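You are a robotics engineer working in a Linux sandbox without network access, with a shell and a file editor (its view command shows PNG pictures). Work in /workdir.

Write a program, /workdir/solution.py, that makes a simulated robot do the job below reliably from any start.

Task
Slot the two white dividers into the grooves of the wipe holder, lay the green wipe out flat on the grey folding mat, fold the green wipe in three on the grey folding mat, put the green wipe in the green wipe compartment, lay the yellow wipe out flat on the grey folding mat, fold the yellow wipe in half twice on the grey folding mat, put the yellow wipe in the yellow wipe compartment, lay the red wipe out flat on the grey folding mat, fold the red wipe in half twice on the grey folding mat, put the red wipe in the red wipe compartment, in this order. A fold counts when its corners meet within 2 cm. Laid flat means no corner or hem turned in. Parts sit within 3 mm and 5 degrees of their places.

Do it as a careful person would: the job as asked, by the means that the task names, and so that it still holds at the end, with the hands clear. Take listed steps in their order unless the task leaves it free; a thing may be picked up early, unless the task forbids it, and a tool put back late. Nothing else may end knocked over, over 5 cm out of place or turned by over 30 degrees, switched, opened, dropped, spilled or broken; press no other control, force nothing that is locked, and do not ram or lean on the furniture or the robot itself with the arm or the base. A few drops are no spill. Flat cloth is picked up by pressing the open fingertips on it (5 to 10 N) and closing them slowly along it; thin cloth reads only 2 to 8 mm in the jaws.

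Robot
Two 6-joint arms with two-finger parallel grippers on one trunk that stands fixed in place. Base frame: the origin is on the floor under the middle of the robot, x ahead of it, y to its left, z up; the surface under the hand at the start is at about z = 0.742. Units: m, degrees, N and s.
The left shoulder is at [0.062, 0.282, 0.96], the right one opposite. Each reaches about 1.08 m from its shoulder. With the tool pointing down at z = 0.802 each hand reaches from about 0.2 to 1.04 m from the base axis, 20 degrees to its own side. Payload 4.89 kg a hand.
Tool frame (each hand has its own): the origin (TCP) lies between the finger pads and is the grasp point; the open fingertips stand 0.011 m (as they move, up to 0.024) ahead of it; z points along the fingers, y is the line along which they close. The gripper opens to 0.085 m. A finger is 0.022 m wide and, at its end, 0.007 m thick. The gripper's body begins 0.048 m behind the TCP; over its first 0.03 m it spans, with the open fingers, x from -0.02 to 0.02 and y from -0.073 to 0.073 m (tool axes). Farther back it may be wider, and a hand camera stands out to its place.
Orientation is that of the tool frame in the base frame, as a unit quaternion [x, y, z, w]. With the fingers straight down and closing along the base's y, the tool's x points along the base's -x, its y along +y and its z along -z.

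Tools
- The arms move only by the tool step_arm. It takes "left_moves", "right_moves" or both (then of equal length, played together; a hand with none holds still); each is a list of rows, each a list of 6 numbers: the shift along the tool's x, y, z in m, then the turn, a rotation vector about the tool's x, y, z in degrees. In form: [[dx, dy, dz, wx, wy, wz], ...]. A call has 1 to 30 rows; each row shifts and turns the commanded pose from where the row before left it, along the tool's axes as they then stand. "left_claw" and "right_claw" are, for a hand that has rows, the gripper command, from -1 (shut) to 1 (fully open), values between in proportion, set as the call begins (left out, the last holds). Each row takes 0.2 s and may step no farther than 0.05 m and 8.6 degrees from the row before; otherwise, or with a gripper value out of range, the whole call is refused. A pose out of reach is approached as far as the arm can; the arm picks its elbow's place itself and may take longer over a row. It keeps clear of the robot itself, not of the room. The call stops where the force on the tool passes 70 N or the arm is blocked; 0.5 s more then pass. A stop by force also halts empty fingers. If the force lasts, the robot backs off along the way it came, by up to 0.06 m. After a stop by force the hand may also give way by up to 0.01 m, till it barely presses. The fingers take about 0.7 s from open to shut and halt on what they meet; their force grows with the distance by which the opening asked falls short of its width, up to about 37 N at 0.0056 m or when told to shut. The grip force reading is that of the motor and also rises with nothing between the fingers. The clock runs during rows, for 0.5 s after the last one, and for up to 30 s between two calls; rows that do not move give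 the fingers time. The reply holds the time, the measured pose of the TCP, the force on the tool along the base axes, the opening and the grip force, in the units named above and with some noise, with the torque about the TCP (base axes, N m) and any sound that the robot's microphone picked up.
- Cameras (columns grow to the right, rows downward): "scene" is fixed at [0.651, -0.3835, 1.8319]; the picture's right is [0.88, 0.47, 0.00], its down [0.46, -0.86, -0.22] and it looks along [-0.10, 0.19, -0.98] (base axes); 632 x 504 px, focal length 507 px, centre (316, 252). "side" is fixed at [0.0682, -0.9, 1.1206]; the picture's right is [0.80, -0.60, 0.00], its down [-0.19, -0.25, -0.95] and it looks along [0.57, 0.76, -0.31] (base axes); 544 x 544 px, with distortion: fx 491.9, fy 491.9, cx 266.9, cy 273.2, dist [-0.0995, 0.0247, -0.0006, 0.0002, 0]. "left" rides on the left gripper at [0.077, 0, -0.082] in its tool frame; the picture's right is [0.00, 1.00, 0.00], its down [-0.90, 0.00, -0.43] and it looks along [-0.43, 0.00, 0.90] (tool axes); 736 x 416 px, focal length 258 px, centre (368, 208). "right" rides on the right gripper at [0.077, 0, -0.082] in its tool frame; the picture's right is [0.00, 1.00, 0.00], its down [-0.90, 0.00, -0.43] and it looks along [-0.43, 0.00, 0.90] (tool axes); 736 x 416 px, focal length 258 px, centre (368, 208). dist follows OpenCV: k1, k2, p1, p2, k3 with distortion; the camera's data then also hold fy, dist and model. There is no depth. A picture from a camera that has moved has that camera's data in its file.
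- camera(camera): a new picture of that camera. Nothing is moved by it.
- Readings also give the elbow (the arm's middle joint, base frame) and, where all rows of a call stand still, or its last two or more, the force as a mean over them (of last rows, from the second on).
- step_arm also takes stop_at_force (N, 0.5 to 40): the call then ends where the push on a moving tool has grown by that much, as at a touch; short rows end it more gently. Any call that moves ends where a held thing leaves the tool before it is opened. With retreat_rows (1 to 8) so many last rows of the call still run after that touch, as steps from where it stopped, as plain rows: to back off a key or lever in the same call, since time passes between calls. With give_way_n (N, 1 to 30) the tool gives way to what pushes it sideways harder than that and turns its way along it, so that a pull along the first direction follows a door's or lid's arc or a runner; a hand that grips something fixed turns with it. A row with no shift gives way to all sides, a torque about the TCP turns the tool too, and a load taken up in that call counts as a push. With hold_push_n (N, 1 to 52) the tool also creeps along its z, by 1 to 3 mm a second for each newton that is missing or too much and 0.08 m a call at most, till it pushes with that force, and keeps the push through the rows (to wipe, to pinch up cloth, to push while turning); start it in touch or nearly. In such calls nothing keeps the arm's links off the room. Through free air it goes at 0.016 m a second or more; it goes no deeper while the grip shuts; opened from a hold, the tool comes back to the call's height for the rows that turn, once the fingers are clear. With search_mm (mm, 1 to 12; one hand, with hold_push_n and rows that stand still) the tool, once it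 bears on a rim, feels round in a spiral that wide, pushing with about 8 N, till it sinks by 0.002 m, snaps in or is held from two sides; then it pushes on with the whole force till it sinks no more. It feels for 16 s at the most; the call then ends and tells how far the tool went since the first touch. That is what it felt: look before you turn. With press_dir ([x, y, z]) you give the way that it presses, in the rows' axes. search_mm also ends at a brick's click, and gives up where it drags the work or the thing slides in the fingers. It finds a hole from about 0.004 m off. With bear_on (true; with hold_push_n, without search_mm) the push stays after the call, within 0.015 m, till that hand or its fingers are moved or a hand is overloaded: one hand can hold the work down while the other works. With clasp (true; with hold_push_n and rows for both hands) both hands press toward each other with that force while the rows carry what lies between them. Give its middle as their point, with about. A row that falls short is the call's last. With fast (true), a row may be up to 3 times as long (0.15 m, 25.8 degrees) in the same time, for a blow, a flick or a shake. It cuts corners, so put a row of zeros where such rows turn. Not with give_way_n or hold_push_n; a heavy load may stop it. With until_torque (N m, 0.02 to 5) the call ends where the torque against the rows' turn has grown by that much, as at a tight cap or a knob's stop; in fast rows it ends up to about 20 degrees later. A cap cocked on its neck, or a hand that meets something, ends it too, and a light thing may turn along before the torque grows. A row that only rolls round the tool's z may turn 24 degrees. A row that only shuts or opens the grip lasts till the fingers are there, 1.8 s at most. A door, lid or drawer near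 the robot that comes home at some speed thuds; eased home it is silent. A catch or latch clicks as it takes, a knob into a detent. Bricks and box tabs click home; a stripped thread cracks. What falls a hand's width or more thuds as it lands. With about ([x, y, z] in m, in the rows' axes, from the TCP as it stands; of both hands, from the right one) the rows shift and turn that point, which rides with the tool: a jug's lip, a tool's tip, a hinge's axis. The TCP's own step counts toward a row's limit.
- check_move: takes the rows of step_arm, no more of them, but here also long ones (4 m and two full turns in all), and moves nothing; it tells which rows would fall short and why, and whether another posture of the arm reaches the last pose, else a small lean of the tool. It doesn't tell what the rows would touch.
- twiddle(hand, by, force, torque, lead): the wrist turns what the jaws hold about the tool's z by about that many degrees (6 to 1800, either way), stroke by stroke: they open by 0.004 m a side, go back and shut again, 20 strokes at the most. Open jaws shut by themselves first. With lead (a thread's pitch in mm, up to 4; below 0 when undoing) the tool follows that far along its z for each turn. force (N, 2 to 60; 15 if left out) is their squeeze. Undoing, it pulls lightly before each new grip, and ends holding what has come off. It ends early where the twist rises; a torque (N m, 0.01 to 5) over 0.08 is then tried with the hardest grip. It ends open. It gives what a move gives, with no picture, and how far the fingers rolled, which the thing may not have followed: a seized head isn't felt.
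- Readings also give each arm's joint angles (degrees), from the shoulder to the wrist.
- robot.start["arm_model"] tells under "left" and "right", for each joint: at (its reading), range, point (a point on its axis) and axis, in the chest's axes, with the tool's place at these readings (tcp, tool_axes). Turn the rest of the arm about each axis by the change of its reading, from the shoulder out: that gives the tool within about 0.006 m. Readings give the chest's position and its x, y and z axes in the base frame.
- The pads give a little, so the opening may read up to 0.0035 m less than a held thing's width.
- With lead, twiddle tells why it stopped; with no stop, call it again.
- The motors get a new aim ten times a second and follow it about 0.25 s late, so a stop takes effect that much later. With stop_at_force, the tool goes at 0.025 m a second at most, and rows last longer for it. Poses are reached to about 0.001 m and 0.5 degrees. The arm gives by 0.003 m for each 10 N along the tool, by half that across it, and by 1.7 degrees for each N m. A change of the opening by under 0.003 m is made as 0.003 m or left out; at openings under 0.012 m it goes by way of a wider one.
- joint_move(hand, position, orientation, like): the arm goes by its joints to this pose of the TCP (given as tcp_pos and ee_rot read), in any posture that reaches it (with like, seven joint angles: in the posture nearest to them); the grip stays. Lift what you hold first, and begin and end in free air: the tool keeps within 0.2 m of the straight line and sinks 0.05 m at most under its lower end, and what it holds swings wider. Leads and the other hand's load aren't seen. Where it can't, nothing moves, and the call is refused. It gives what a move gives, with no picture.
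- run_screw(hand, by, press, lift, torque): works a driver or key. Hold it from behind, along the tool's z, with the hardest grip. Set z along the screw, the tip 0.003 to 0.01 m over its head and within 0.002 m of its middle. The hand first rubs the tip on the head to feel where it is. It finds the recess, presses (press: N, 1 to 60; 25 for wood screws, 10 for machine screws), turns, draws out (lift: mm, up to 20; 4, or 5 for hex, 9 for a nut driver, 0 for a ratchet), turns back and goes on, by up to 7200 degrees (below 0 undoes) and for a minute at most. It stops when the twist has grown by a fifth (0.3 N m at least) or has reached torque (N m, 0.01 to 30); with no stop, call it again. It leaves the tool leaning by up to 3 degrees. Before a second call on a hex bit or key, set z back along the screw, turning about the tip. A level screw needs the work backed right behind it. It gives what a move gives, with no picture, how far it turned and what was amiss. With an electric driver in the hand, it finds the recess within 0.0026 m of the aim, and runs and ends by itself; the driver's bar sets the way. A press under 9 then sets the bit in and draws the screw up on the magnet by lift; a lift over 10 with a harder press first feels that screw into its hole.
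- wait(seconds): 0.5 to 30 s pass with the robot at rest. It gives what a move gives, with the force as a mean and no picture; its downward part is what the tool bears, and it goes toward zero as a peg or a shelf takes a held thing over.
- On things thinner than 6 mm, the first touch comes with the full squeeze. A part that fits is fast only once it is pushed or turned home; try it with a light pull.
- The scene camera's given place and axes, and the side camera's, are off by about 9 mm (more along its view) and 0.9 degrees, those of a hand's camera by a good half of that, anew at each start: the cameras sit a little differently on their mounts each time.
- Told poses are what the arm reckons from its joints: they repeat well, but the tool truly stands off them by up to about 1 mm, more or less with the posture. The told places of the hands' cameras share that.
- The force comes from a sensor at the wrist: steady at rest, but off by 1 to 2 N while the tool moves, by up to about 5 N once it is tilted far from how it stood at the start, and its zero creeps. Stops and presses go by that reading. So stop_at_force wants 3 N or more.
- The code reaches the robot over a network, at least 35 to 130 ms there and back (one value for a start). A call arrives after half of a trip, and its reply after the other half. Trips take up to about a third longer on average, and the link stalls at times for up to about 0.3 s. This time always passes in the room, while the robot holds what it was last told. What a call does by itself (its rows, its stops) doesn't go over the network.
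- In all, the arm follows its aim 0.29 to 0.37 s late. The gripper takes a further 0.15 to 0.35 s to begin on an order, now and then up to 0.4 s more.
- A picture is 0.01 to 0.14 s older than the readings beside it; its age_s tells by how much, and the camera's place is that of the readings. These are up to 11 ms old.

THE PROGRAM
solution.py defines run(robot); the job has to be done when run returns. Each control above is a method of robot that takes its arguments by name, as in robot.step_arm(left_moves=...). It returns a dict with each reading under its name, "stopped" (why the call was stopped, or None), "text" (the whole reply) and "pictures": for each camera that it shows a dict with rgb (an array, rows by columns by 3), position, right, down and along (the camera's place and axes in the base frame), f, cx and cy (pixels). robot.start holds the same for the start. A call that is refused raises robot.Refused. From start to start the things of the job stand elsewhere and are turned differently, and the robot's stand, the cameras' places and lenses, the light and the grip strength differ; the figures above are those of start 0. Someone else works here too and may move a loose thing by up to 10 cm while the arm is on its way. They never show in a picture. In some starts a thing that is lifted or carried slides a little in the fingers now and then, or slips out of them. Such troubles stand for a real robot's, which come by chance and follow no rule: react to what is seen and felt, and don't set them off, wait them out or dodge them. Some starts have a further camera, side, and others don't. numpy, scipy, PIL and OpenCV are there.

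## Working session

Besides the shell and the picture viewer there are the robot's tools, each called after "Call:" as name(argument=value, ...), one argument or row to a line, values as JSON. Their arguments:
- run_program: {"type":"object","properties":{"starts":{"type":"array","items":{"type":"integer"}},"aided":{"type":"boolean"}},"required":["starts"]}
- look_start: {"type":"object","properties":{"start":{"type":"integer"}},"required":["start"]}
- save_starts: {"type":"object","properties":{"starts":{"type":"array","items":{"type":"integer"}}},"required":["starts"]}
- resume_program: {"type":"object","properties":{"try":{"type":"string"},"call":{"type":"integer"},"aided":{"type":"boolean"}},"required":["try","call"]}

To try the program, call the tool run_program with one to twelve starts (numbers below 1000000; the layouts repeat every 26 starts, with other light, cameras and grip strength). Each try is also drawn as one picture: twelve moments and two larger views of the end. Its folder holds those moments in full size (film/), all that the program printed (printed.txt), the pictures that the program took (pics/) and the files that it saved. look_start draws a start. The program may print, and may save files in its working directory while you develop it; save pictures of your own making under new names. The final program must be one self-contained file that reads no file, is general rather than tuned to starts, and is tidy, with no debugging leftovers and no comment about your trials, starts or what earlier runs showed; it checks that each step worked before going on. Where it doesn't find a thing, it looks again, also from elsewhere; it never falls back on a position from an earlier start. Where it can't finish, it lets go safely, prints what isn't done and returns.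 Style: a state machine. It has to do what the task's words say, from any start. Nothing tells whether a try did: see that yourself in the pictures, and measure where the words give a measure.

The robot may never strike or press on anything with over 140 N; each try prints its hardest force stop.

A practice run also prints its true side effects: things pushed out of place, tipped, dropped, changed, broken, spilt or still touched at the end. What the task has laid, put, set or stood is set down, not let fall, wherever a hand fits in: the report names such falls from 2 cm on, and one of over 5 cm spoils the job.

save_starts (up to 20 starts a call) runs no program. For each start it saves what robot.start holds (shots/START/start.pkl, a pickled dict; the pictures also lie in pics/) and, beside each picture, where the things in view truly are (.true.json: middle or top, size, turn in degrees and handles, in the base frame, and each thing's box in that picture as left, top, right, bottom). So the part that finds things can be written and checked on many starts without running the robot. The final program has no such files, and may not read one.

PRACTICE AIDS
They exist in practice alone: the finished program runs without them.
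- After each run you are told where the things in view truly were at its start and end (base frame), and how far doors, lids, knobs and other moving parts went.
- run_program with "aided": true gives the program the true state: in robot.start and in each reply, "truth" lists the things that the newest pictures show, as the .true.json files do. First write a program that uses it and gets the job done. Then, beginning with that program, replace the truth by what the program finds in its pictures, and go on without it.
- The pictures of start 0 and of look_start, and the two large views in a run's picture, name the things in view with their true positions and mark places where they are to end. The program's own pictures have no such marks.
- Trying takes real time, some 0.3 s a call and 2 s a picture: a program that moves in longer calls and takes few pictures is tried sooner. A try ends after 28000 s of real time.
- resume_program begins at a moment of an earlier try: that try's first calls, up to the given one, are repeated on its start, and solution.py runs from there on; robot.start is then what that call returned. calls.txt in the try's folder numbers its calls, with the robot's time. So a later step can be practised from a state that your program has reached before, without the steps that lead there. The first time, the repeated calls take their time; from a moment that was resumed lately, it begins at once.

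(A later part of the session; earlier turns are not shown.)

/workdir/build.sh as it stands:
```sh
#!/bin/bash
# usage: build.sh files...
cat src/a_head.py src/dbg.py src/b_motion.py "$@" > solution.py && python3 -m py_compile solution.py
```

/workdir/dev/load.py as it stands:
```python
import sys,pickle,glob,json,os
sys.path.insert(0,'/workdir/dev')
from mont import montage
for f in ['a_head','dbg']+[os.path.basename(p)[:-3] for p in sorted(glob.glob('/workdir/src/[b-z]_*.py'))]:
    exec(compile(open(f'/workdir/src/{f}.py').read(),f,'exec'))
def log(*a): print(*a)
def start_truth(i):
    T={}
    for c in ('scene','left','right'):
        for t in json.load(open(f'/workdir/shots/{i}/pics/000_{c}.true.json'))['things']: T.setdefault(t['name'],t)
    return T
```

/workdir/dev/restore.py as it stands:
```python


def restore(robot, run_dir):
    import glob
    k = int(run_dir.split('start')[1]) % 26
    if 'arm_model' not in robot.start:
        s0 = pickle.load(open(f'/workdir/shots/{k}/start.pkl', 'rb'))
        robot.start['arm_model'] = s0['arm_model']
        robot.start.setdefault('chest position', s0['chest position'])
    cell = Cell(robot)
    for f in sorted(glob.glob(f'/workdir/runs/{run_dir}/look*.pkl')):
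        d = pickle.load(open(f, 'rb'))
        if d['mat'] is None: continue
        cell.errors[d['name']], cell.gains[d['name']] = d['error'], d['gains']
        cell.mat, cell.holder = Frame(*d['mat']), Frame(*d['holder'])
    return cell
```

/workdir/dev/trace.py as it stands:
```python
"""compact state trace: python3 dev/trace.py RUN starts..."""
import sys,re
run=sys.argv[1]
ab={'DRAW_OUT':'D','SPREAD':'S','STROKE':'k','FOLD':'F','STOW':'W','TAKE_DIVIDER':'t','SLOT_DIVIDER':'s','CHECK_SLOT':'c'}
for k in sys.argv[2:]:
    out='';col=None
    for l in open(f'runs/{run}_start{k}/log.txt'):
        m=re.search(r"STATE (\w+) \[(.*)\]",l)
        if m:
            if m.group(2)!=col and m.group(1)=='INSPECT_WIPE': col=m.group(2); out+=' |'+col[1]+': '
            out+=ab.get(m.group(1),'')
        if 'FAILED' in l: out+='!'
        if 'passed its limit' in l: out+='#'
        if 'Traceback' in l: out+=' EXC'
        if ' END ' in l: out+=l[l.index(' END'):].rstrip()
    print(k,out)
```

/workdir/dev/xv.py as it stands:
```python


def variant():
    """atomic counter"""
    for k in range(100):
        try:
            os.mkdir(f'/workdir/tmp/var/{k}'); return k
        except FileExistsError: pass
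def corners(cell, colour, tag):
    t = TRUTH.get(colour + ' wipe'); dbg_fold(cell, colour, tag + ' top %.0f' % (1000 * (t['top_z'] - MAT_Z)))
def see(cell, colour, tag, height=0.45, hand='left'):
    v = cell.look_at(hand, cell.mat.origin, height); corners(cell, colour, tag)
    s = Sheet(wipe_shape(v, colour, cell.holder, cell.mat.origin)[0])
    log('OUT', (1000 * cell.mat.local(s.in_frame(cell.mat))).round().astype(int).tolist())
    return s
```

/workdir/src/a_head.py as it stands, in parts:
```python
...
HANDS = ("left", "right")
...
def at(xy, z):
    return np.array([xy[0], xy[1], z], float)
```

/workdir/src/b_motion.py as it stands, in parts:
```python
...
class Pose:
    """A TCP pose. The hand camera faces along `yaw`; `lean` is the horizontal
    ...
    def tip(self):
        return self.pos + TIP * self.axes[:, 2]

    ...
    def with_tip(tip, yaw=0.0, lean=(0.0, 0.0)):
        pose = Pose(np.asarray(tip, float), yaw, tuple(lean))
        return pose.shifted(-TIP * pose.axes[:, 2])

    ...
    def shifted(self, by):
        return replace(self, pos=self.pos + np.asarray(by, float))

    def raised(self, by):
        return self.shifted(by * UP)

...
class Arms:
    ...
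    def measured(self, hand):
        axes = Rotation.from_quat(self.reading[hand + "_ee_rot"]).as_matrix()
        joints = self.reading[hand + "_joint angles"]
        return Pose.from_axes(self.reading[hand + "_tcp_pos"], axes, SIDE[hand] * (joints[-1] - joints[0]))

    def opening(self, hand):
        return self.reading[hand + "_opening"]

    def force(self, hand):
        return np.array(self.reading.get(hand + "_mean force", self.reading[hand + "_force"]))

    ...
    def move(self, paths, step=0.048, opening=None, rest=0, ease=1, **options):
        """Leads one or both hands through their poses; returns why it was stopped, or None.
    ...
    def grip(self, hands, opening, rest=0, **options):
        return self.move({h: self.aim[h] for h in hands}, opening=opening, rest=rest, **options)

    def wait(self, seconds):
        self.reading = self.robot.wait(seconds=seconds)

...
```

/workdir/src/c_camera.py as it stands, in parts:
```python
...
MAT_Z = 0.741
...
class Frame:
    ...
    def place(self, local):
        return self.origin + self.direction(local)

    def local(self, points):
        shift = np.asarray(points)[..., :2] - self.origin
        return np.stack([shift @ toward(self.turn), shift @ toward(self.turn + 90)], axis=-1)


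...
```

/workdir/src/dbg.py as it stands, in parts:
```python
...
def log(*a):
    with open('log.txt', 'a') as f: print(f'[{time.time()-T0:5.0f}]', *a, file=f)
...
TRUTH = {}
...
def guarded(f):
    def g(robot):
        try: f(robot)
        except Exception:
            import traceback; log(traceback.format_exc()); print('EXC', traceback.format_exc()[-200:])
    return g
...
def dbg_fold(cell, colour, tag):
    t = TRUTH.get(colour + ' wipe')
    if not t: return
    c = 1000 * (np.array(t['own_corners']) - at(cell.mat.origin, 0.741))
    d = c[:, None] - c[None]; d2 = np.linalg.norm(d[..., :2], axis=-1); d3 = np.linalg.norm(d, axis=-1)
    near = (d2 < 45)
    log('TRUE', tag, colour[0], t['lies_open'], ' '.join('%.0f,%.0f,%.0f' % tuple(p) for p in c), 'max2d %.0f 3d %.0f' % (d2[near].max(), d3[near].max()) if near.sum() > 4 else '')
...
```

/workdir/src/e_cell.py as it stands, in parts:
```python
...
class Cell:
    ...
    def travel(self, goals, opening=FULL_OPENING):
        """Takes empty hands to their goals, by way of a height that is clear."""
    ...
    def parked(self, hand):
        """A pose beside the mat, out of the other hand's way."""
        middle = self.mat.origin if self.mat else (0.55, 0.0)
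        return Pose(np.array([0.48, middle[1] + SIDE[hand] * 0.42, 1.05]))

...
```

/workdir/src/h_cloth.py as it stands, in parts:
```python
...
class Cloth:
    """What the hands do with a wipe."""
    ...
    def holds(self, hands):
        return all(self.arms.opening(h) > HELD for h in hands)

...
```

```bash
cd /workdir && python3 dev/trace.py 025 9 1 22 4 5 | cut -c1-400; N=4 python3 dev/pick.py 025 'look2 .|STOWED .' 0.11 5 1.25 22 4 5
```

```text
9  |g: DSSSSSD!DSSFFW END [] 417
1  |r: DSSSFFSSDSS#SSS END ['the red wipe'] 427
22  |r: DSSFFW END [] 211
4  |y: DSSFFW END [] 205
5  |r: DSSFFW END [] 207
```

View /workdir/tmp/v.png

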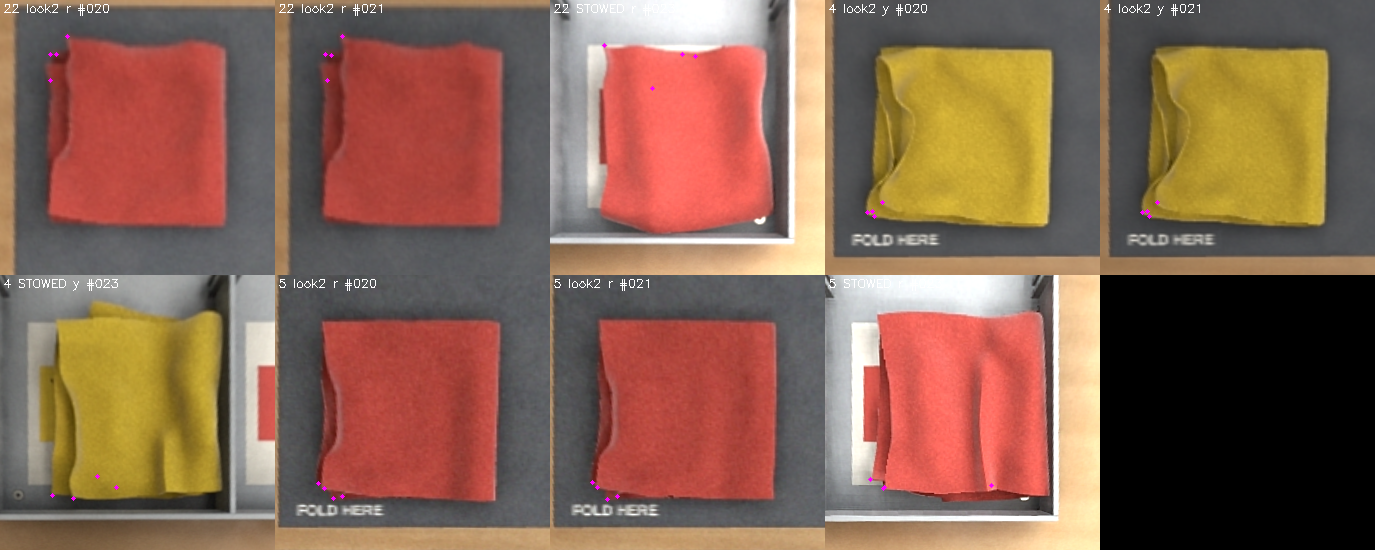

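```bash
cd /workdir; grep -E 'TRUE|FAILED' runs/025_start3/log.txt | sed -E 's/^\[ *[0-9]+\] +//' | cut -c1-120 | head -30; N=10 python3 dev/pick.py 025 'look0 g' 0.25 5 0.55 3
```

```text
TRUE look0 g 0.3 349,93,0 289,147,8 320,-37,0 396,-45,2 
TRUE look0 g 0.31 87,179,4 12,153,4 -35,61,1 64,57,1 
TRUE look0 g 0.49 18,121,20 11,146,11 65,-116,1 -1,-63,11 max2d 26 3d 27
FAILED the wipe slipped from the fingers
TRUE look0 g 0.34 -2,126,12 37,170,10 58,-62,4 -1,-62,11 
FAILED the wipe slipped from the fingers
TRUE look0 g 0.35 151,149,8 144,-18,22 73,-11,2 11,-9,11 
FAILED the wipe slipped from the fingers
TRUE look0 g 0.26 205,55,0 133,88,1 50,-48,1 55,8,1 
FAILED the wipe slipped from the fingers
TRUE look0 g 0.27 110,14,18 42,28,1 149,-163,4 73,-13,1 
FAILED the wipe slipped from the fingers
TRUE look0 g 0.31 -12,29,3 44,30,2 110,-180,1 17,-45,6 
FAILED the wipe slipped from the fingers
TRUE look0 g 0.32 -86,79,8 1,35,1 92,-147,1 5,-26,10 
FAILED the wipe slipped from the fingers
TRUE look0 g 0.31 -44,42,8 -50,70,1 155,-59,1 8,-15,10 max2d 29 3d 29
FAILED the wipe slipped from the fingers
TRUE look0 g 0.28 -13,16,20 136,-194,25 -3,-30,34 10,-13,9 max2d 37 3d 39
FAILED a hand met something on its way
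TRUE look0 g 0.35 183,93,0 77,-106,7 -21,-124,1 44,-37,11 
FAILED the wipe slipped from the fingers
TRUE look0 g 0.31 124,124,1 135,-1,2 20,-108,2 74,14,9 
FAILED the wipe slipped from the fingers
TRUE look0 g 0.29 -16,66,1 84,28,4 18,-107,4 56,12,10 max2d 32 3d 33
FAILED the wipe slipped from the fingers
```

View /workdir/tmp/v.png

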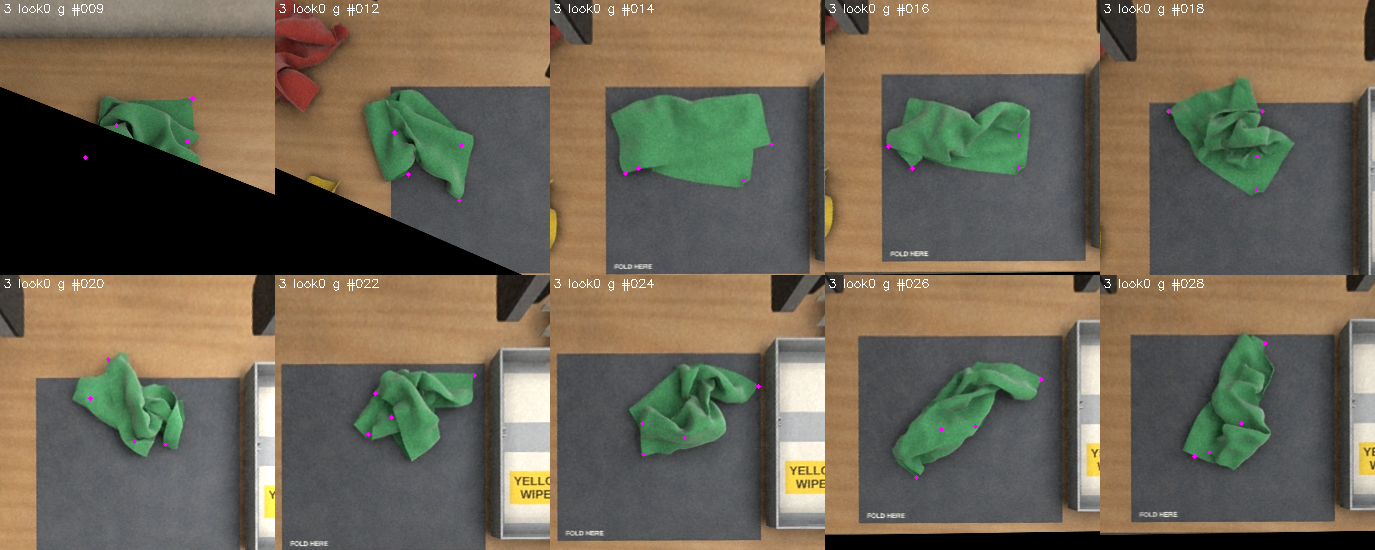

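```bash
cd /workdir && awk '/look 12 /,/look 15 /' runs/025_start3/log.txt | sed -E 's/^\[ *[0-9]+\] +//; s/\([0-9.]+s, real [0-9.]+\) //; s/ e[0-9]+ F/ F/g' | cut -c1-200; awk '/look 15 /,/look 40 /' runs/025_start3/log.txt | grep -B1 -A0 'FAILED' | grep 't=' | sed -E 's/^\[ *[0-9]+\] +//; s/\([0-9.]+s, real [0-9.]+\) //; s/ e[0-9]+ F/ F/g' | cut -c1-150
```

```text
look 12 left
TRUE look0 g 0.31 87,179,4 12,153,4 -35,61,1 64,57,1 
SHEET [119. 207. 173. 177.] miss [ 3. 28. 46. 21.] dent [12. 23. 21. 18.] 51 False
CHOICE 0.1 [('l', array([0.142, 0.217]), -71, 1), ('r', array([0.086, 0.046]), 59, 1)]
STATE SPREAD ['green'] 46
t=49.6 l [0.7655, 0.2111, 0.8106] F[0.9, 0.2, 0.4] o0.0395 r [0.7097, 0.0454, 0.811] F[-1.4, 0.1, 0.2] o0.0389 {'fast': True}  
look 13 left
moved? 294 0
t=50.9 l [0.7651, 0.2126, 0.7705] F[0.6, 0.3, 1.2] o0.0395 r [0.7098, 0.0451, 0.7689] F[-0.8, 0.2, 1.2] o0.0389   
t=52.2 l [0.7658, 0.2119, 0.7685] F[0.6, 0.8, 3.1] o0.0395 r [0.7104, 0.0456, 0.7673] F[-2.7, -1.9, 5.8] o0.0392 {'hold_push_n': 7.0}  
t=53.9 l [0.7583, 0.2104, 0.7692] F[0.9, -0.2, 4.9] o0.0255 r [0.7031, 0.049, 0.7691] F[-2.9, -0.4, 6.5] o0.0249 {'hold_push_n': 7.0}  
t=55.5 l [0.7532, 0.2088, 0.7699] F[-0.6, -0.3, 6.3] o0.0137 r [0.699, 0.0509, 0.7696] F[-3.3, 1.3, 8.5] o0.0112 {'hold_push_n': 7.0}  
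t=57.0 l [0.7504, 0.2077, 0.7697] F[1.6, 2.4, 5.3] o0.0053 r [0.6969, 0.0523, 0.7695] F[-1.0, -0.9, 8.1] o0.0067 {'hold_push_n': 7.0}  
t=58.0 l [0.7504, 0.2077, 0.7697] F[1.2, 2.1, 5.3] o0.0053 r [0.6969, 0.0523, 0.7695] F[-0.8, -0.6, 8.2] o0.0067   
PINCH [('l', 1, 12, 0.0053), ('r', 1, 12, 0.0067)]
t=61.5 l [0.4221, 0.0934, 1.0617] F[1.6, 0.2, 0.7] o0.002 r [0.4231, -0.078, 1.0604] F[-0.8, 0.1, 0.6] o0.0031   
t=63.2 l [0.4218, 0.1099, 1.061] F[1.2, -1.0, 0.3] o0.002 r [0.4231, -0.083, 1.0612] F[-1.6, 1.5, 0.7] o0.0031 {'stop_at_force': 3} stopped in row 3 (right hand): the force on the tool changed by as m
width 0.173
t=67.6 l [0.7436, 0.0992, 0.7724] F[-0.6, 1.0, 2.7] o0.0025 r [0.7429, -0.0831, 0.7692] F[-3.2, 0.1, 3.8] o0.0031   
t=69.5 l [0.7443, 0.0992, 0.7723] F[0.6, -0.1, 0.9] o0.0501 r [0.7431, -0.0835, 0.7685] F[-1.2, 0.4, 0.8] o0.0504   
t=72.2 l [0.8087, 0.0993, 0.8154] F[0.6, 0.0, 0.4] o0.0501 r [0.8073, -0.0831, 0.8156] F[-1.3, 0.3, 0.0] o0.0504   
STATE INSPECT_WIPE ['green'] 72
t=73.2 l [0.8091, 0.0992, 0.8593] F[0.7, 0.4, 0.8] o0.0501 r [0.8073, -0.084, 0.8594] F[-1.6, 0.2, 0.2] o0.0504 {'fast': True}  
t=75.1 l [0.6297, -0.0038, 1.1093] F[0.2, 0.5, 0.2] o0.0851 r [0.4812, -0.4239, 1.0517] F[-0.3, 0.5, -0.4] o0.0851 {'fast': True}  
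look 14 left
TRUE look0 g 0.49 18,121,20 11,146,11 65,-116,1 -1,-63,11 max2d 26 3d 27
SHEET [276. 181. 278. 124.] miss [-1. 46.  8. 23.] dent [13. 34.  8.  5.] 43 True
CHOICE 0.31 [('l', array([0.127, 0.163]), -61, 1), ('r', array([ 0.158, -0.08 ]), 93, 1)]
STATE SPREAD ['green'] 75
t=79.0 l [0.7538, 0.1519, 0.8095] F[0.4, 0.2, 0.3] o0.0392 r [0.7809, -0.084, 0.8098] F[0.1, 0.5, 0.1] o0.0392 {'fast': True}  
look 15 left
t=91.0 l [0.6579, 0.1319, 0.9318] F[1.9, -5.4, -4.3] o0.0025 r [0.6754, -0.0927, 0.9349] F[0.1, 0.3, -0.2] o0.0  stopped in row 7 (right hand): the he
t=113.8 l [0.728, 0.1231, 0.848] F[0.4, 0.2, 0.2] o0.0025 r [0.7159, -0.0708, 0.8484] F[-0.6, -0.3, 0.9] o0.0  stopped in row 4 (right hand): the held
t=138.1 l [0.73, 0.121, 0.8986] F[0.1, -0.2, 0.2] o0.0031 r [0.6809, -0.0634, 0.9005] F[-0.8, 0.4, 0.3] o0.0  stopped in row 6 (right hand): the held 
t=162.4 l [0.6879, 0.0141, 1.1011] F[0.2, 0.6, -0.5] o0.0  stopped in row 11 (left hand): the held thing left the tool; the commanded pose is now the 
t=180.0 l [0.583, 0.0257, 0.9696] F[0.9, 0.5, -0.3] o0.0 r [0.6315, -0.1107, 0.9702] F[-1.7, 0.1, 0.9] o0.0  stopped in row 8 (right hand): the held t
t=200.1 l [0.5851, 0.0506, 0.9632] F[2.1, 0.6, 0.7] o0.0 r [0.6029, -0.0874, 0.9637] F[-1.6, 0.7, 1.2] o0.0  stopped in row 8 (right hand): the held t
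t=219.5 l [0.5752, 0.1002, 0.9133] F[3.6, -0.7, -3.8] o0.0028 r [0.6665, -0.1292, 0.9152] F[2.9, -0.1, -2.7] o0.0  stopped in row 8 (right hand): the 
t=244.2 l [0.5541, 0.0857, 0.9736] F[5.6, -3.6, -5.2] o0.0025 r [0.6306, -0.0726, 0.9786] F[-0.1, 0.0, 0.5] o0.0  stopped in row 10 (right hand): the 
t=269.8 l [0.6324, -0.0332, 0.9611] F[0.1, 0.1, 0.0] o0.0025  stopped in row 8 (left hand): the force on the tool passed its limit at 70 N (the readin
t=292.5 l [0.7174, 0.0797, 0.9326] F[0.2, 0.2, -0.4] o0.0025 r [0.6041, -0.115, 0.9325] F[0.8, 0.1, 0.8] o0.0  stopped in row 7 (right hand): the held
t=317.2 l [0.6544, 0.1093, 0.9638] F[1.0, -0.3, -1.7] o0.0028 r [0.6035, -0.1034, 0.9638] F[1.0, 0.0, 0.4] o0.0  stopped in row 9 (right hand): the he
t=341.1 l [0.6289, 0.0843, 0.9001] F[0.5, 0.4, -0.4] o0.0025 r [0.6984, -0.0923, 0.9011] F[-0.6, -0.3, 0.9] o0.0  stopped in row 6 (right hand): the h
```

```bash
cd /workdir && ls runs/025_start3/film runs/025_start3/pics | tr '\n' ' ' | cut -c1-900; grep -n -E ' (6[0-9]|7[0-9]|8[0-9]|9[0-2])\.[0-9] s' runs/025_start3/calls.txt | tr '\n' ';' | cut -c1-700; grep -A3 'passed its limit' runs/025_start3/log.txt | cut -c1-330
```

```text
runs/025_start3/film: 00_0s.png 01_19s.png 02_37s.png 03_62s.png 04_86s.png 05_104s.png 06_132s.png 07_157s.png 08_197s.png 09_246s.png 10_290s.png 11_354s.png  runs/025_start3/pics: 000_left.json 000_left.png 000_right.json 000_right.png 000_scene.json 000_scene.png 000_side.json 000_side.png 002_scene.json 002_scene.png 004_left.json 004_left.png 005_right.json 005_right.png 008_left.json 008_left.png 009_right.json 009_right.png 011_left.json 011_left.png 012_right.json 012_right.png 015_left.json 015_left.png 017_left.json 017_left.png 019_left.json 019_left.png 037_left.json 037_left.png 039_left.json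 039_left.png 042_left.json 042_left.png 060_left.json 060_left.png 063_left.json 063_left.png 079_left.json 079_left.png 082_left.json 082_left.png 098_left.json 098_left.png 100_left.json 100_left.png 116_left.json 116_left.png 118_left.json 118_left.png 130_left.json 130_left.png 132
41:41 61.5 s step_arm;42:42 63.2 s step_arm;43:43 67.6 s step_arm;44:44 69.5 s step_arm;45:45 72.2 s step_arm;46:46 73.2 s step_arm;47:47 75.1 s step_arm;48:48 75.2 s camera;49:49 79.0 s step_arm;50:50 79.1 s camera;51:51 81.1 s step_arm;52:52 82.5 s step_arm;53:53 84.0 s step_arm;54:54 86.1 s step_arm;55:55 87.6 s step_arm;56:56 88.6 s step_arm;57:57 91.0 s step_arm;58:58 92.5 s step_arm;
[ 1084]   t=269.8 (2.2s, real 14.0) l [0.6324, -0.0332, 0.9611] e252 F[0.1, 0.1, 0.0] o0.0025  stopped in row 8 (left hand): the force on the tool passed its limit at 70 N (the readings are from after the  ['stops so far: 1, the hardest at 70 N']
[ 1084] FAILED a hand met something on its way
[ 1088]   t=270.9 (1.1s, real 4.1) r [0.4792, -0.4844, 1.1099] e1 F[0.5, 0.7, 0.0] o0.0389   ['stops so far: 1, the hardest at 70 N']
[ 1095]   t=272.8 (1.9s, real 7.0) r [0.4792, -0.4242, 1.0504] e1 F[0.6, 0.3, 0.1] o0.0851 {'fast': True}  ['stops so far: 1, the hardest at 70 N']
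```

View /workdir/runs/025_start3/film.png

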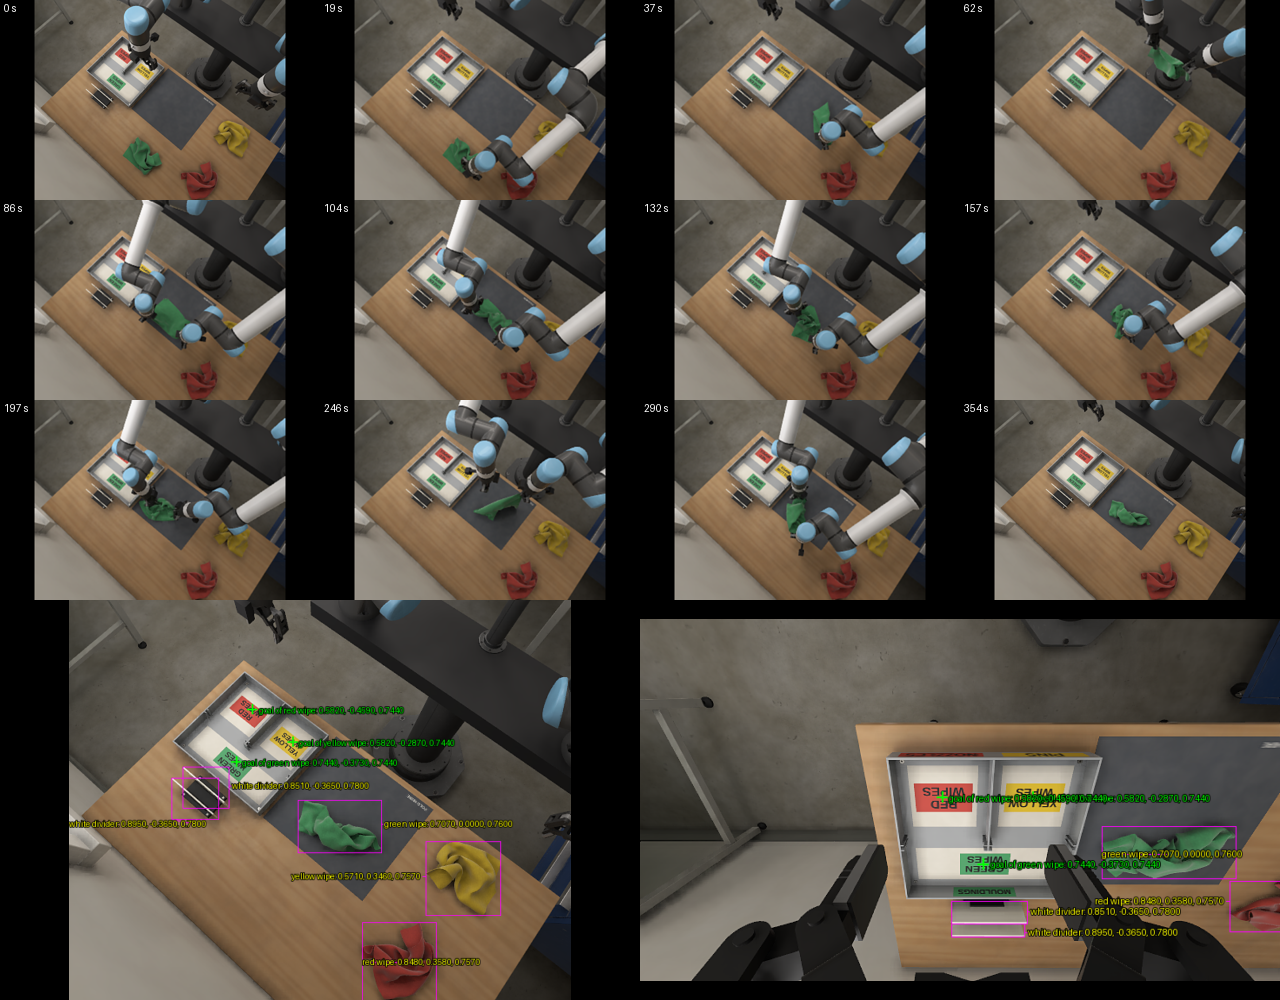

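```bash
cd /workdir && cat > dev/e13.py <<'EOF'

def run(robot):
    cell = restore(robot, '025_start3'); arms = cell.arms; cloth = Cloth(cell); colour = 'green'
    arms.wait(0.5)
    def st(tag):
        arms.wait(0.5)
        for t in arms.reading.get('truth') or []:
            if t['name'].endswith('wipe'): TRUTH[t['name']] = t
        log('F', tag, arms.force('left'), arms.force('right'), arms.opening('left'), arms.opening('right')); dbg_fold(cell, colour, tag)
    st('start')
    for k in range(5):
        s = arms.move({h: arms.aim[h].shifted((-0.025, 0, 0.04)) for h in HANDS}, step=0.01, stop_at_force=3); st(f'up{k} {bool(s)}')
        if s: break
    for k in range(6):
        s = arms.move({h: arms.aim[h].shifted((-0.05, 0, -0.02 * (k < 4))) for h in HANDS}, step=0.01, stop_at_force=12); st(f'back{k} {bool(s)}')
        if not cloth.holds(HANDS): break
run = guarded(run)
EOF
./build.sh src/[c-j]_*.py dev/restore.py dev/xv.py dev/e13.py
```

```text
(no output)
```

Call:
resume_program(
  try="025_start3",
  call=43,
  aided=true,
)

```text
start 3: the program ran to its end; ended at 112 s after 24 calls; force stops 0; side effects: wp green is still touched; picture: runs/026_start3/film.png
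truly, at the start (base frame, m): white divider middle [0.851, -0.365, 0.78], turned -90.0 degrees; white divider middle [0.895, -0.365, 0.78], turned -90.0 degrees; green wipe middle [0.965, 0.05, 0.755], its own corners [[0.987, 0.089, 0.741], [0.927, 0.143, 0.749], [0.958, -0.041, 0.741], [1.034, -0.049, 0.743]], 30% lying open; grey folding mat top [0.638, -0.005, 0.741], turned -90.0 degrees; green wipe compartment top [0.744, -0.373, 0.744], turned -90.0 degrees; yellow wipe middle [0.571, 0.346, 0.757], its own corners [[0.56, 0.313, 0.741], [0.637, 0.269, 0.752], [0.578, 0.431, 0.741], [0.498, 0.413, 0.741]], 34% lying open; yellow wipe compartment top [0.582, -0.287, 0.744], turned -90.0 degrees; red wipe middle [0.848, 0.358, 0.757], its own corners [[0.817, 0.393, 0.741], [0.754, 0.327, 0.765], [0.925, 0.272, 0.741], [0.938, 0.363, 0.741]], 29% lying open; red wipe compartment top [0.582, -0.459, 0.744], turned -90.0 degrees
truly, at the end (base frame, m): white divider middle [0.851, -0.365, 0.78], turned -90.0 degrees; white divider middle [0.895, -0.365, 0.78], turned -90.0 degrees; green wipe middle [0.319, 0.028, 0.815], its own corners [[0.309, 0.112, 0.738], [0.303, 0.099, 0.732], [0.311, -0.111, 0.769], [0.312, -0.07, 0.752]], 13% lying open; grey folding mat top [0.638, -0.005, 0.741], turned -90.0 degrees; green wipe compartment top [0.744, -0.373, 0.744], turned -90.0 degrees; yellow wipe middle [0.571, 0.346, 0.757], its own corners [[0.56, 0.313, 0.741], [0.637, 0.269, 0.752], [0.578, 0.431, 0.741], [0.498, 0.413, 0.741]], 34% lying open; yellow wipe compartment top [0.582, -0.287, 0.744], turned -90.0 degrees; red wipe middle [0.848, 0.358, 0.757], its own corners [[0.817, 0.393, 0.741], [0.754, 0.327, 0.765], [0.925, 0.272, 0.741], [0.938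, 0.363, 0.741]], 29% lying open; red wipe compartment top [0.582, -0.459, 0.744], turned -90.0 degrees
```

```bash
cd /workdir; R=$(ls -d runs/* | tail -1); grep -E ' F |TRUE|Error|Trace' $R/log.txt | sed -E 's/^\[ *[0-9]+\] +//' | cut -c1-110 | paste - -
```

```text
F start [-0.36  0.8   2.88] [-2.4   0.31  2.73] 0.0025 0.0031	TRUE start g 0.42 -5,121,24 -17,136,5 11,-111,1 -8,-70,11 max2d 19 3d 27
F up0 False [0.94 0.   0.22] [-0.88  0.42  0.11] 0.002 0.0031	TRUE up0 False g 0.37 -13,127,4 -18,135,1 11,-111,1 -8,-70,11 max2d 9 3d 10
F up1 False [0.66 0.01 0.15] [-1.13  0.36  0.27] 0.002 0.0031	TRUE up1 False g 0.28 -6,137,4 -20,136,1 14,-109,1 -7,-70,11 max2d 44 3d 45
F up2 False [ 0.82  0.16 -0.01] [-1.13  0.14  0.14] 0.002 0.0031	TRUE up2 False g 0.15 15,118,1 -11,128,1 22,-108,30 9,-67,16 max2d 43 3d 45
F up3 False [0.7  0.17 0.06] [-0.81  0.18  0.  ] 0.002 0.0031	TRUE up3 False g 0.13 -0,117,37 -7,103,30 -2,-107,70 -3,-67,52 max2d 40 3d 44
F up4 False [ 0.75  0.24 -0.05] [-1.42  0.32  0.18] 0.002 0.0031	TRUE up4 False g 0.12 -23,117,76 -30,103,69 -27,-107,110 -27,-67,92 max2d 40 3d 44
F back0 False [0.79 0.27 0.34] [-1.02  0.45  0.67] 0.002 0.0031	TRUE back0 False g 0.13 -76,116,57 -84,103,50 -77,-107,90 -77,-67,72 max2d 40 3d 44
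F back1 False [ 0.96 -0.11  0.68] [-0.79  0.25  0.47] 0.002 0.0031	TRUE back1 False g 0.12 -125,117,37 -131,103,30 -127,-107,69 -127,-67,52 max2d 40 3d 43
F back2 False [0.94 0.17 0.19] [-0.51  0.02  0.46] 0.002 0.0031	TRUE back2 False g 0.12 -178,116,17 -184,103,10 -177,-107,49 -176,-67,31 max2d 40 3d 44
F back3 False [1.04 0.44 0.22] [-0.83  0.5   0.47] 0.002 0.0031	TRUE back3 False g 0.13 -226,117,-2 -232,103,-10 -227,-107,29 -227,-66,12 max2d 41 3d 44
F back4 False [1.08 0.42 0.32] [-0.59  0.17  0.47] 0.002 0.0031	TRUE back4 False g 0.12 -277,116,-3 -283,103,-10 -277,-107,28 -276,-66,11 max2d 41 3d 44
F back5 False [ 0.88 -0.09  0.15] [-0.67  0.36  0.78] 0.002 0.0031	TRUE back5 False g 0.13 -329,116,-3 -335,103,-10 -327,-107,28 -326,-66,11 max2d 41 3d 44
```

```bash
cd /workdir && cat > dev/e13.py <<'EOF'

def run(robot):
    cell = restore(robot, '025_start3'); arms = cell.arms; cloth = Cloth(cell); colour = 'green'
    arms.wait(0.5)
    def st(tag):
        arms.wait(0.5)
        for t in arms.reading.get('truth') or []:
            if t['name'].endswith('wipe'): TRUTH[t['name']] = t
        log('F', tag, arms.force('left'), arms.opening('left'), (1000 * cell.mat.local(arms.aim['left'].tip)).round()); dbg_fold(cell, colour, tag)
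    st('start')
    arms.grip(['right'], 0.04); arms.move({'right': arms.aim['right'].shifted((0, -0.1, 0.1))}); cell.travel({'right': cell.parked('right')})
    here = arms.aim['left']
    for k, (x, y) in enumerate([(0.02, 0.10), (-0.05, 0.08), (-0.12, 0.06), (-0.19, 0.06), (-0.26, 0.06), (-0.32, 0.08), (-0.34, 0.15), (-0.35, 0.25), (-0.35, 0.35)]):
        s = arms.move({'left': Pose.with_tip(at(cell.mat.place((x, y)), MAT_Z + 0.03), here.yaw)}, step=0.02); st(f'drag{k} {bool(s)}')
        if not cloth.holds(['left']): break
    s = arms.move({'left': arms.aim['left'].raised(0.35)}, step=0.03); st(f'up {bool(s)}')
run = guarded(run)
EOF
./build.sh src/[c-j]_*.py dev/restore.py dev/xv.py dev/e13.py
```

```text
(no output)
```

Call:
resume_program(
  try="025_start3",
  call=57,
  aided=true,
)

```text
start 3: the program ran to its end; ended at 116 s after 15 calls; force stops 0; side effects: none; picture: runs/027_start3/film.png
truly, at the start (base frame, m): white divider middle [0.851, -0.365, 0.78], turned -90.0 degrees; white divider middle [0.895, -0.365, 0.78], turned -90.0 degrees; green wipe middle [0.965, 0.05, 0.755], its own corners [[0.987, 0.089, 0.741], [0.927, 0.143, 0.749], [0.958, -0.041, 0.741], [1.034, -0.049, 0.743]], 30% lying open; grey folding mat top [0.638, -0.005, 0.741], turned -90.0 degrees; green wipe compartment top [0.744, -0.373, 0.744], turned -90.0 degrees; yellow wipe middle [0.571, 0.346, 0.757], its own corners [[0.56, 0.313, 0.741], [0.637, 0.269, 0.752], [0.578, 0.431, 0.741], [0.498, 0.413, 0.741]], 34% lying open; yellow wipe compartment top [0.582, -0.287, 0.744], turned -90.0 degrees; red wipe middle [0.848, 0.358, 0.757], its own corners [[0.817, 0.393, 0.741], [0.754, 0.327, 0.765], [0.925, 0.272, 0.741], [0.938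, 0.363, 0.741]], 29% lying open; red wipe compartment top [0.582, -0.459, 0.744], turned -90.0 degrees
truly, at the end (base frame, m): white divider middle [0.851, -0.365, 0.78], turned -90.0 degrees; white divider middle [0.895, -0.365, 0.78], turned -90.0 degrees; green wipe middle [0.632, 0.009, 0.749], its own corners [[0.605, 0.13, 0.742], [0.529, 0.116, 0.742], [0.694, -0.073, 0.744], [0.637, -0.066, 0.752]], 38% lying open; grey folding mat top [0.638, -0.005, 0.741], turned -90.0 degrees; green wipe compartment top [0.744, -0.373, 0.744], turned -90.0 degrees; yellow wipe middle [0.571, 0.346, 0.757], its own corners [[0.56, 0.313, 0.741], [0.637, 0.269, 0.752], [0.578, 0.431, 0.741], [0.498, 0.413, 0.741]], 34% lying open; yellow wipe compartment top [0.582, -0.287, 0.744], turned -90.0 degrees; red wipe middle [0.848, 0.358, 0.757], its own corners [[0.817, 0.393, 0.741], [0.754, 0.327, 0.765], [0.925, 0.272, 0.741], [0.938, 0.363, 0.741]], 29% lying open; red wipe compartment top [0.582, -0.459, 0.744], turned -90.0 degrees
```

```bash
cd /workdir; R=$(ls -d runs/* | tail -1); grep -E ' F |TRUE|Error|Trace' $R/log.txt | sed -E 's/^\[ *[0-9]+\] +//' | cut -c1-90 | paste - -
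```

```text
F start [ 2.03 -4.69 -4.58] 0.0025 [ 19. 136.]	TRUE start g 0.22 -4,176,27 10,185,85 62,-67,3 -1,-62,11 max2d 17 3d 60
F drag0 False [-0.09  0.41 -0.09] 0.0025 [ 21. 102.]	TRUE drag0 False g 0.34 1,132,1 10,171,11 62,-68,4 -1,-62,11 max2d 40 3d 41
F drag1 False [ 0.22  0.28 -0.36] 0.0025 [-50.  80.]	TRUE drag1 False g 0.35 -0,132,1 -29,159,1 62,-69,4 -1,-62,11 max2d 40 3d 40
F drag2 False [ 0.89  0.   -0.3 ] 0.0025 [-120.   60.]	TRUE drag2 False g 0.37 -5,135,1 -93,138,2 61,-68,5 -1,-62,11 
F drag3 True [ 0.12  0.16 -0.25] 0.0 [-190.   60.]	TRUE drag3 True g 0.38 -33,134,1 -109,120,1 56,-69,3 -1,-62,11 
F up False [-0.11  0.46 -0.53] 0.0 [-192.   61.]	TRUE up False g 0.38 -33,134,1 -109,120,1 56,-69,3 -1,-62,11 
```

```bash
cd /workdir && cat > dev/e14.py <<'EOF'

def run(robot):
    cell = restore(robot, '012_start0'); arms = cell.arms; cloth = Cloth(cell); colour = 'green'
    s = see(cell, colour, 'before')
    def st(tag):
        for t in arms.reading.get('truth') or []:
            if t['name'].endswith('wipe'): TRUTH[t['name']] = t
        dbg_fold(cell, colour, tag)
    p = Pose.with_tip(at(cell.mat.place((0.128, 0.137)), MAT_Z + 0.002), cell.mat.turn)
    cell.travel({'left': p.shifted((-0.02, 0, 0.03))}, opening=0.0)
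    for hold in (0, 4, 20):
        arms.move({'left': p.raised(-0.004)}, stop_at_force=10); st(f'down {1000 * (arms.measured("left").tip[2] - MAT_Z):.1f}')
        if hold: arms.wait(hold)
        arms.move({'left': p.shifted((-0.02, 0, 0.03))}); st(f'after {hold}')
        arms.wait(2); st('2s later')
run = guarded(run)
EOF
./build.sh src/[c-j]_*.py dev/restore.py dev/xv.py dev/e14.py
```

```text
(no output)
```

Call:
resume_program(
  try="012_start0",
  call=81,
  aided=true,
)

```text
start 0: the program ran to its end; ended at 179 s after 14 calls; force stops 0; side effects: none; picture: runs/028_start0/film.png
truly, at the start (base frame, m): white divider middle [0.751, -0.365, 0.78], turned -90.0 degrees; white divider middle [0.795, -0.365, 0.78], turned -90.0 degrees; green wipe middle [0.797, 0.071, 0.754], its own corners [[0.825, 0.111, 0.741], [0.758, 0.168, 0.753], [0.774, -0.025, 0.741], [0.88, 0.017, 0.743]], 29% lying open; grey folding mat top [0.538, -0.005, 0.741], turned -90.0 degrees; green wipe compartment top [0.644, -0.373, 0.744], turned -90.0 degrees; yellow wipe middle [0.503, 0.321, 0.756], its own corners [[0.481, 0.269, 0.741], [0.549, 0.222, 0.754], [0.501, 0.393, 0.744], [0.45, 0.409, 0.741]], 35% lying open; yellow wipe compartment top [0.482, -0.287, 0.744], turned -90.0 degrees; red wipe middle [0.726, 0.407, 0.757], its own corners [[0.687, 0.435, 0.741], [0.633, 0.367, 0.76], [0.809, 0.396, 0.741], [0.765, 0.482, 0.743]], 26% lying open; red wipe compartment top [0.482, -0.459, 0.744], turned -90.0 degrees
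truly, at the end (base frame, m): white divider middle [0.751, -0.365, 0.78], turned -90.0 degrees; white divider middle [0.795, -0.365, 0.78], turned -90.0 degrees; green wipe middle [0.607, 0.005, 0.745], its own corners [[0.673, -0.13, 0.754], [0.667, -0.122, 0.751], [0.671, 0.144, 0.753], [0.675, 0.138, 0.742]], 48% lying open; grey folding mat top [0.538, -0.005, 0.741], turned -90.0 degrees; green wipe compartment top [0.644, -0.373, 0.744], turned -90.0 degrees; yellow wipe middle [0.503, 0.321, 0.756], its own corners [[0.481, 0.269, 0.741], [0.549, 0.222, 0.754], [0.501, 0.393, 0.744], [0.45, 0.409, 0.741]], 35% lying open; yellow wipe compartment top [0.482, -0.287, 0.744], turned -90.0 degrees; red wipe middle [0.726, 0.407, 0.757], its own corners [[0.687, 0.435, 0.741], [0.633, 0.367, 0.76], [0.809, 0.396, 0.741], [0.765, 0.482, 0.743]], 26% lying open; red wipe compartment top [0.482, -0.459, 0.744], turned -90.0 degrees
```

```bash
cd /workdir; R=$(ls -d runs/* | tail -1); grep -E 'TRUE|Error|Trace' $R/log.txt | sed -E 's/^\[ *[0-9]+\] +//' | cut -c1-110
```

```text
TRUE before top 18 g 0.48 136,-125,13 130,-117,10 130,147,15 137,143,4 max2d 10 3d 14
TRUE down 3.5 g 0.49 136,-125,13 130,-117,10 139,147,2 139,143,1 max2d 10 3d 10
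TRUE after 0 g 0.48 136,-125,13 130,-117,10 134,148,12 138,143,2 max2d 10 3d 12
TRUE 2s later g 0.48 136,-125,13 130,-117,10 134,148,12 138,143,2 max2d 10 3d 12
TRUE down 3.5 g 0.49 136,-125,13 130,-117,10 140,147,2 139,143,1 max2d 10 3d 10
TRUE after 4 g 0.48 136,-125,13 130,-117,10 134,147,13 138,143,3 max2d 10 3d 11
TRUE 2s later g 0.48 136,-125,13 130,-117,10 134,147,13 138,143,3 max2d 10 3d 11
TRUE down 3.6 g 0.49 136,-125,13 130,-117,10 140,148,2 139,143,1 max2d 10 3d 10
TRUE after 20 g 0.48 136,-125,13 130,-117,10 134,149,12 138,143,1 max2d 10 3d 13
TRUE 2s later g 0.48 136,-125,13 130,-117,10 134,149,12 138,143,1 max2d 10 3d 13
```

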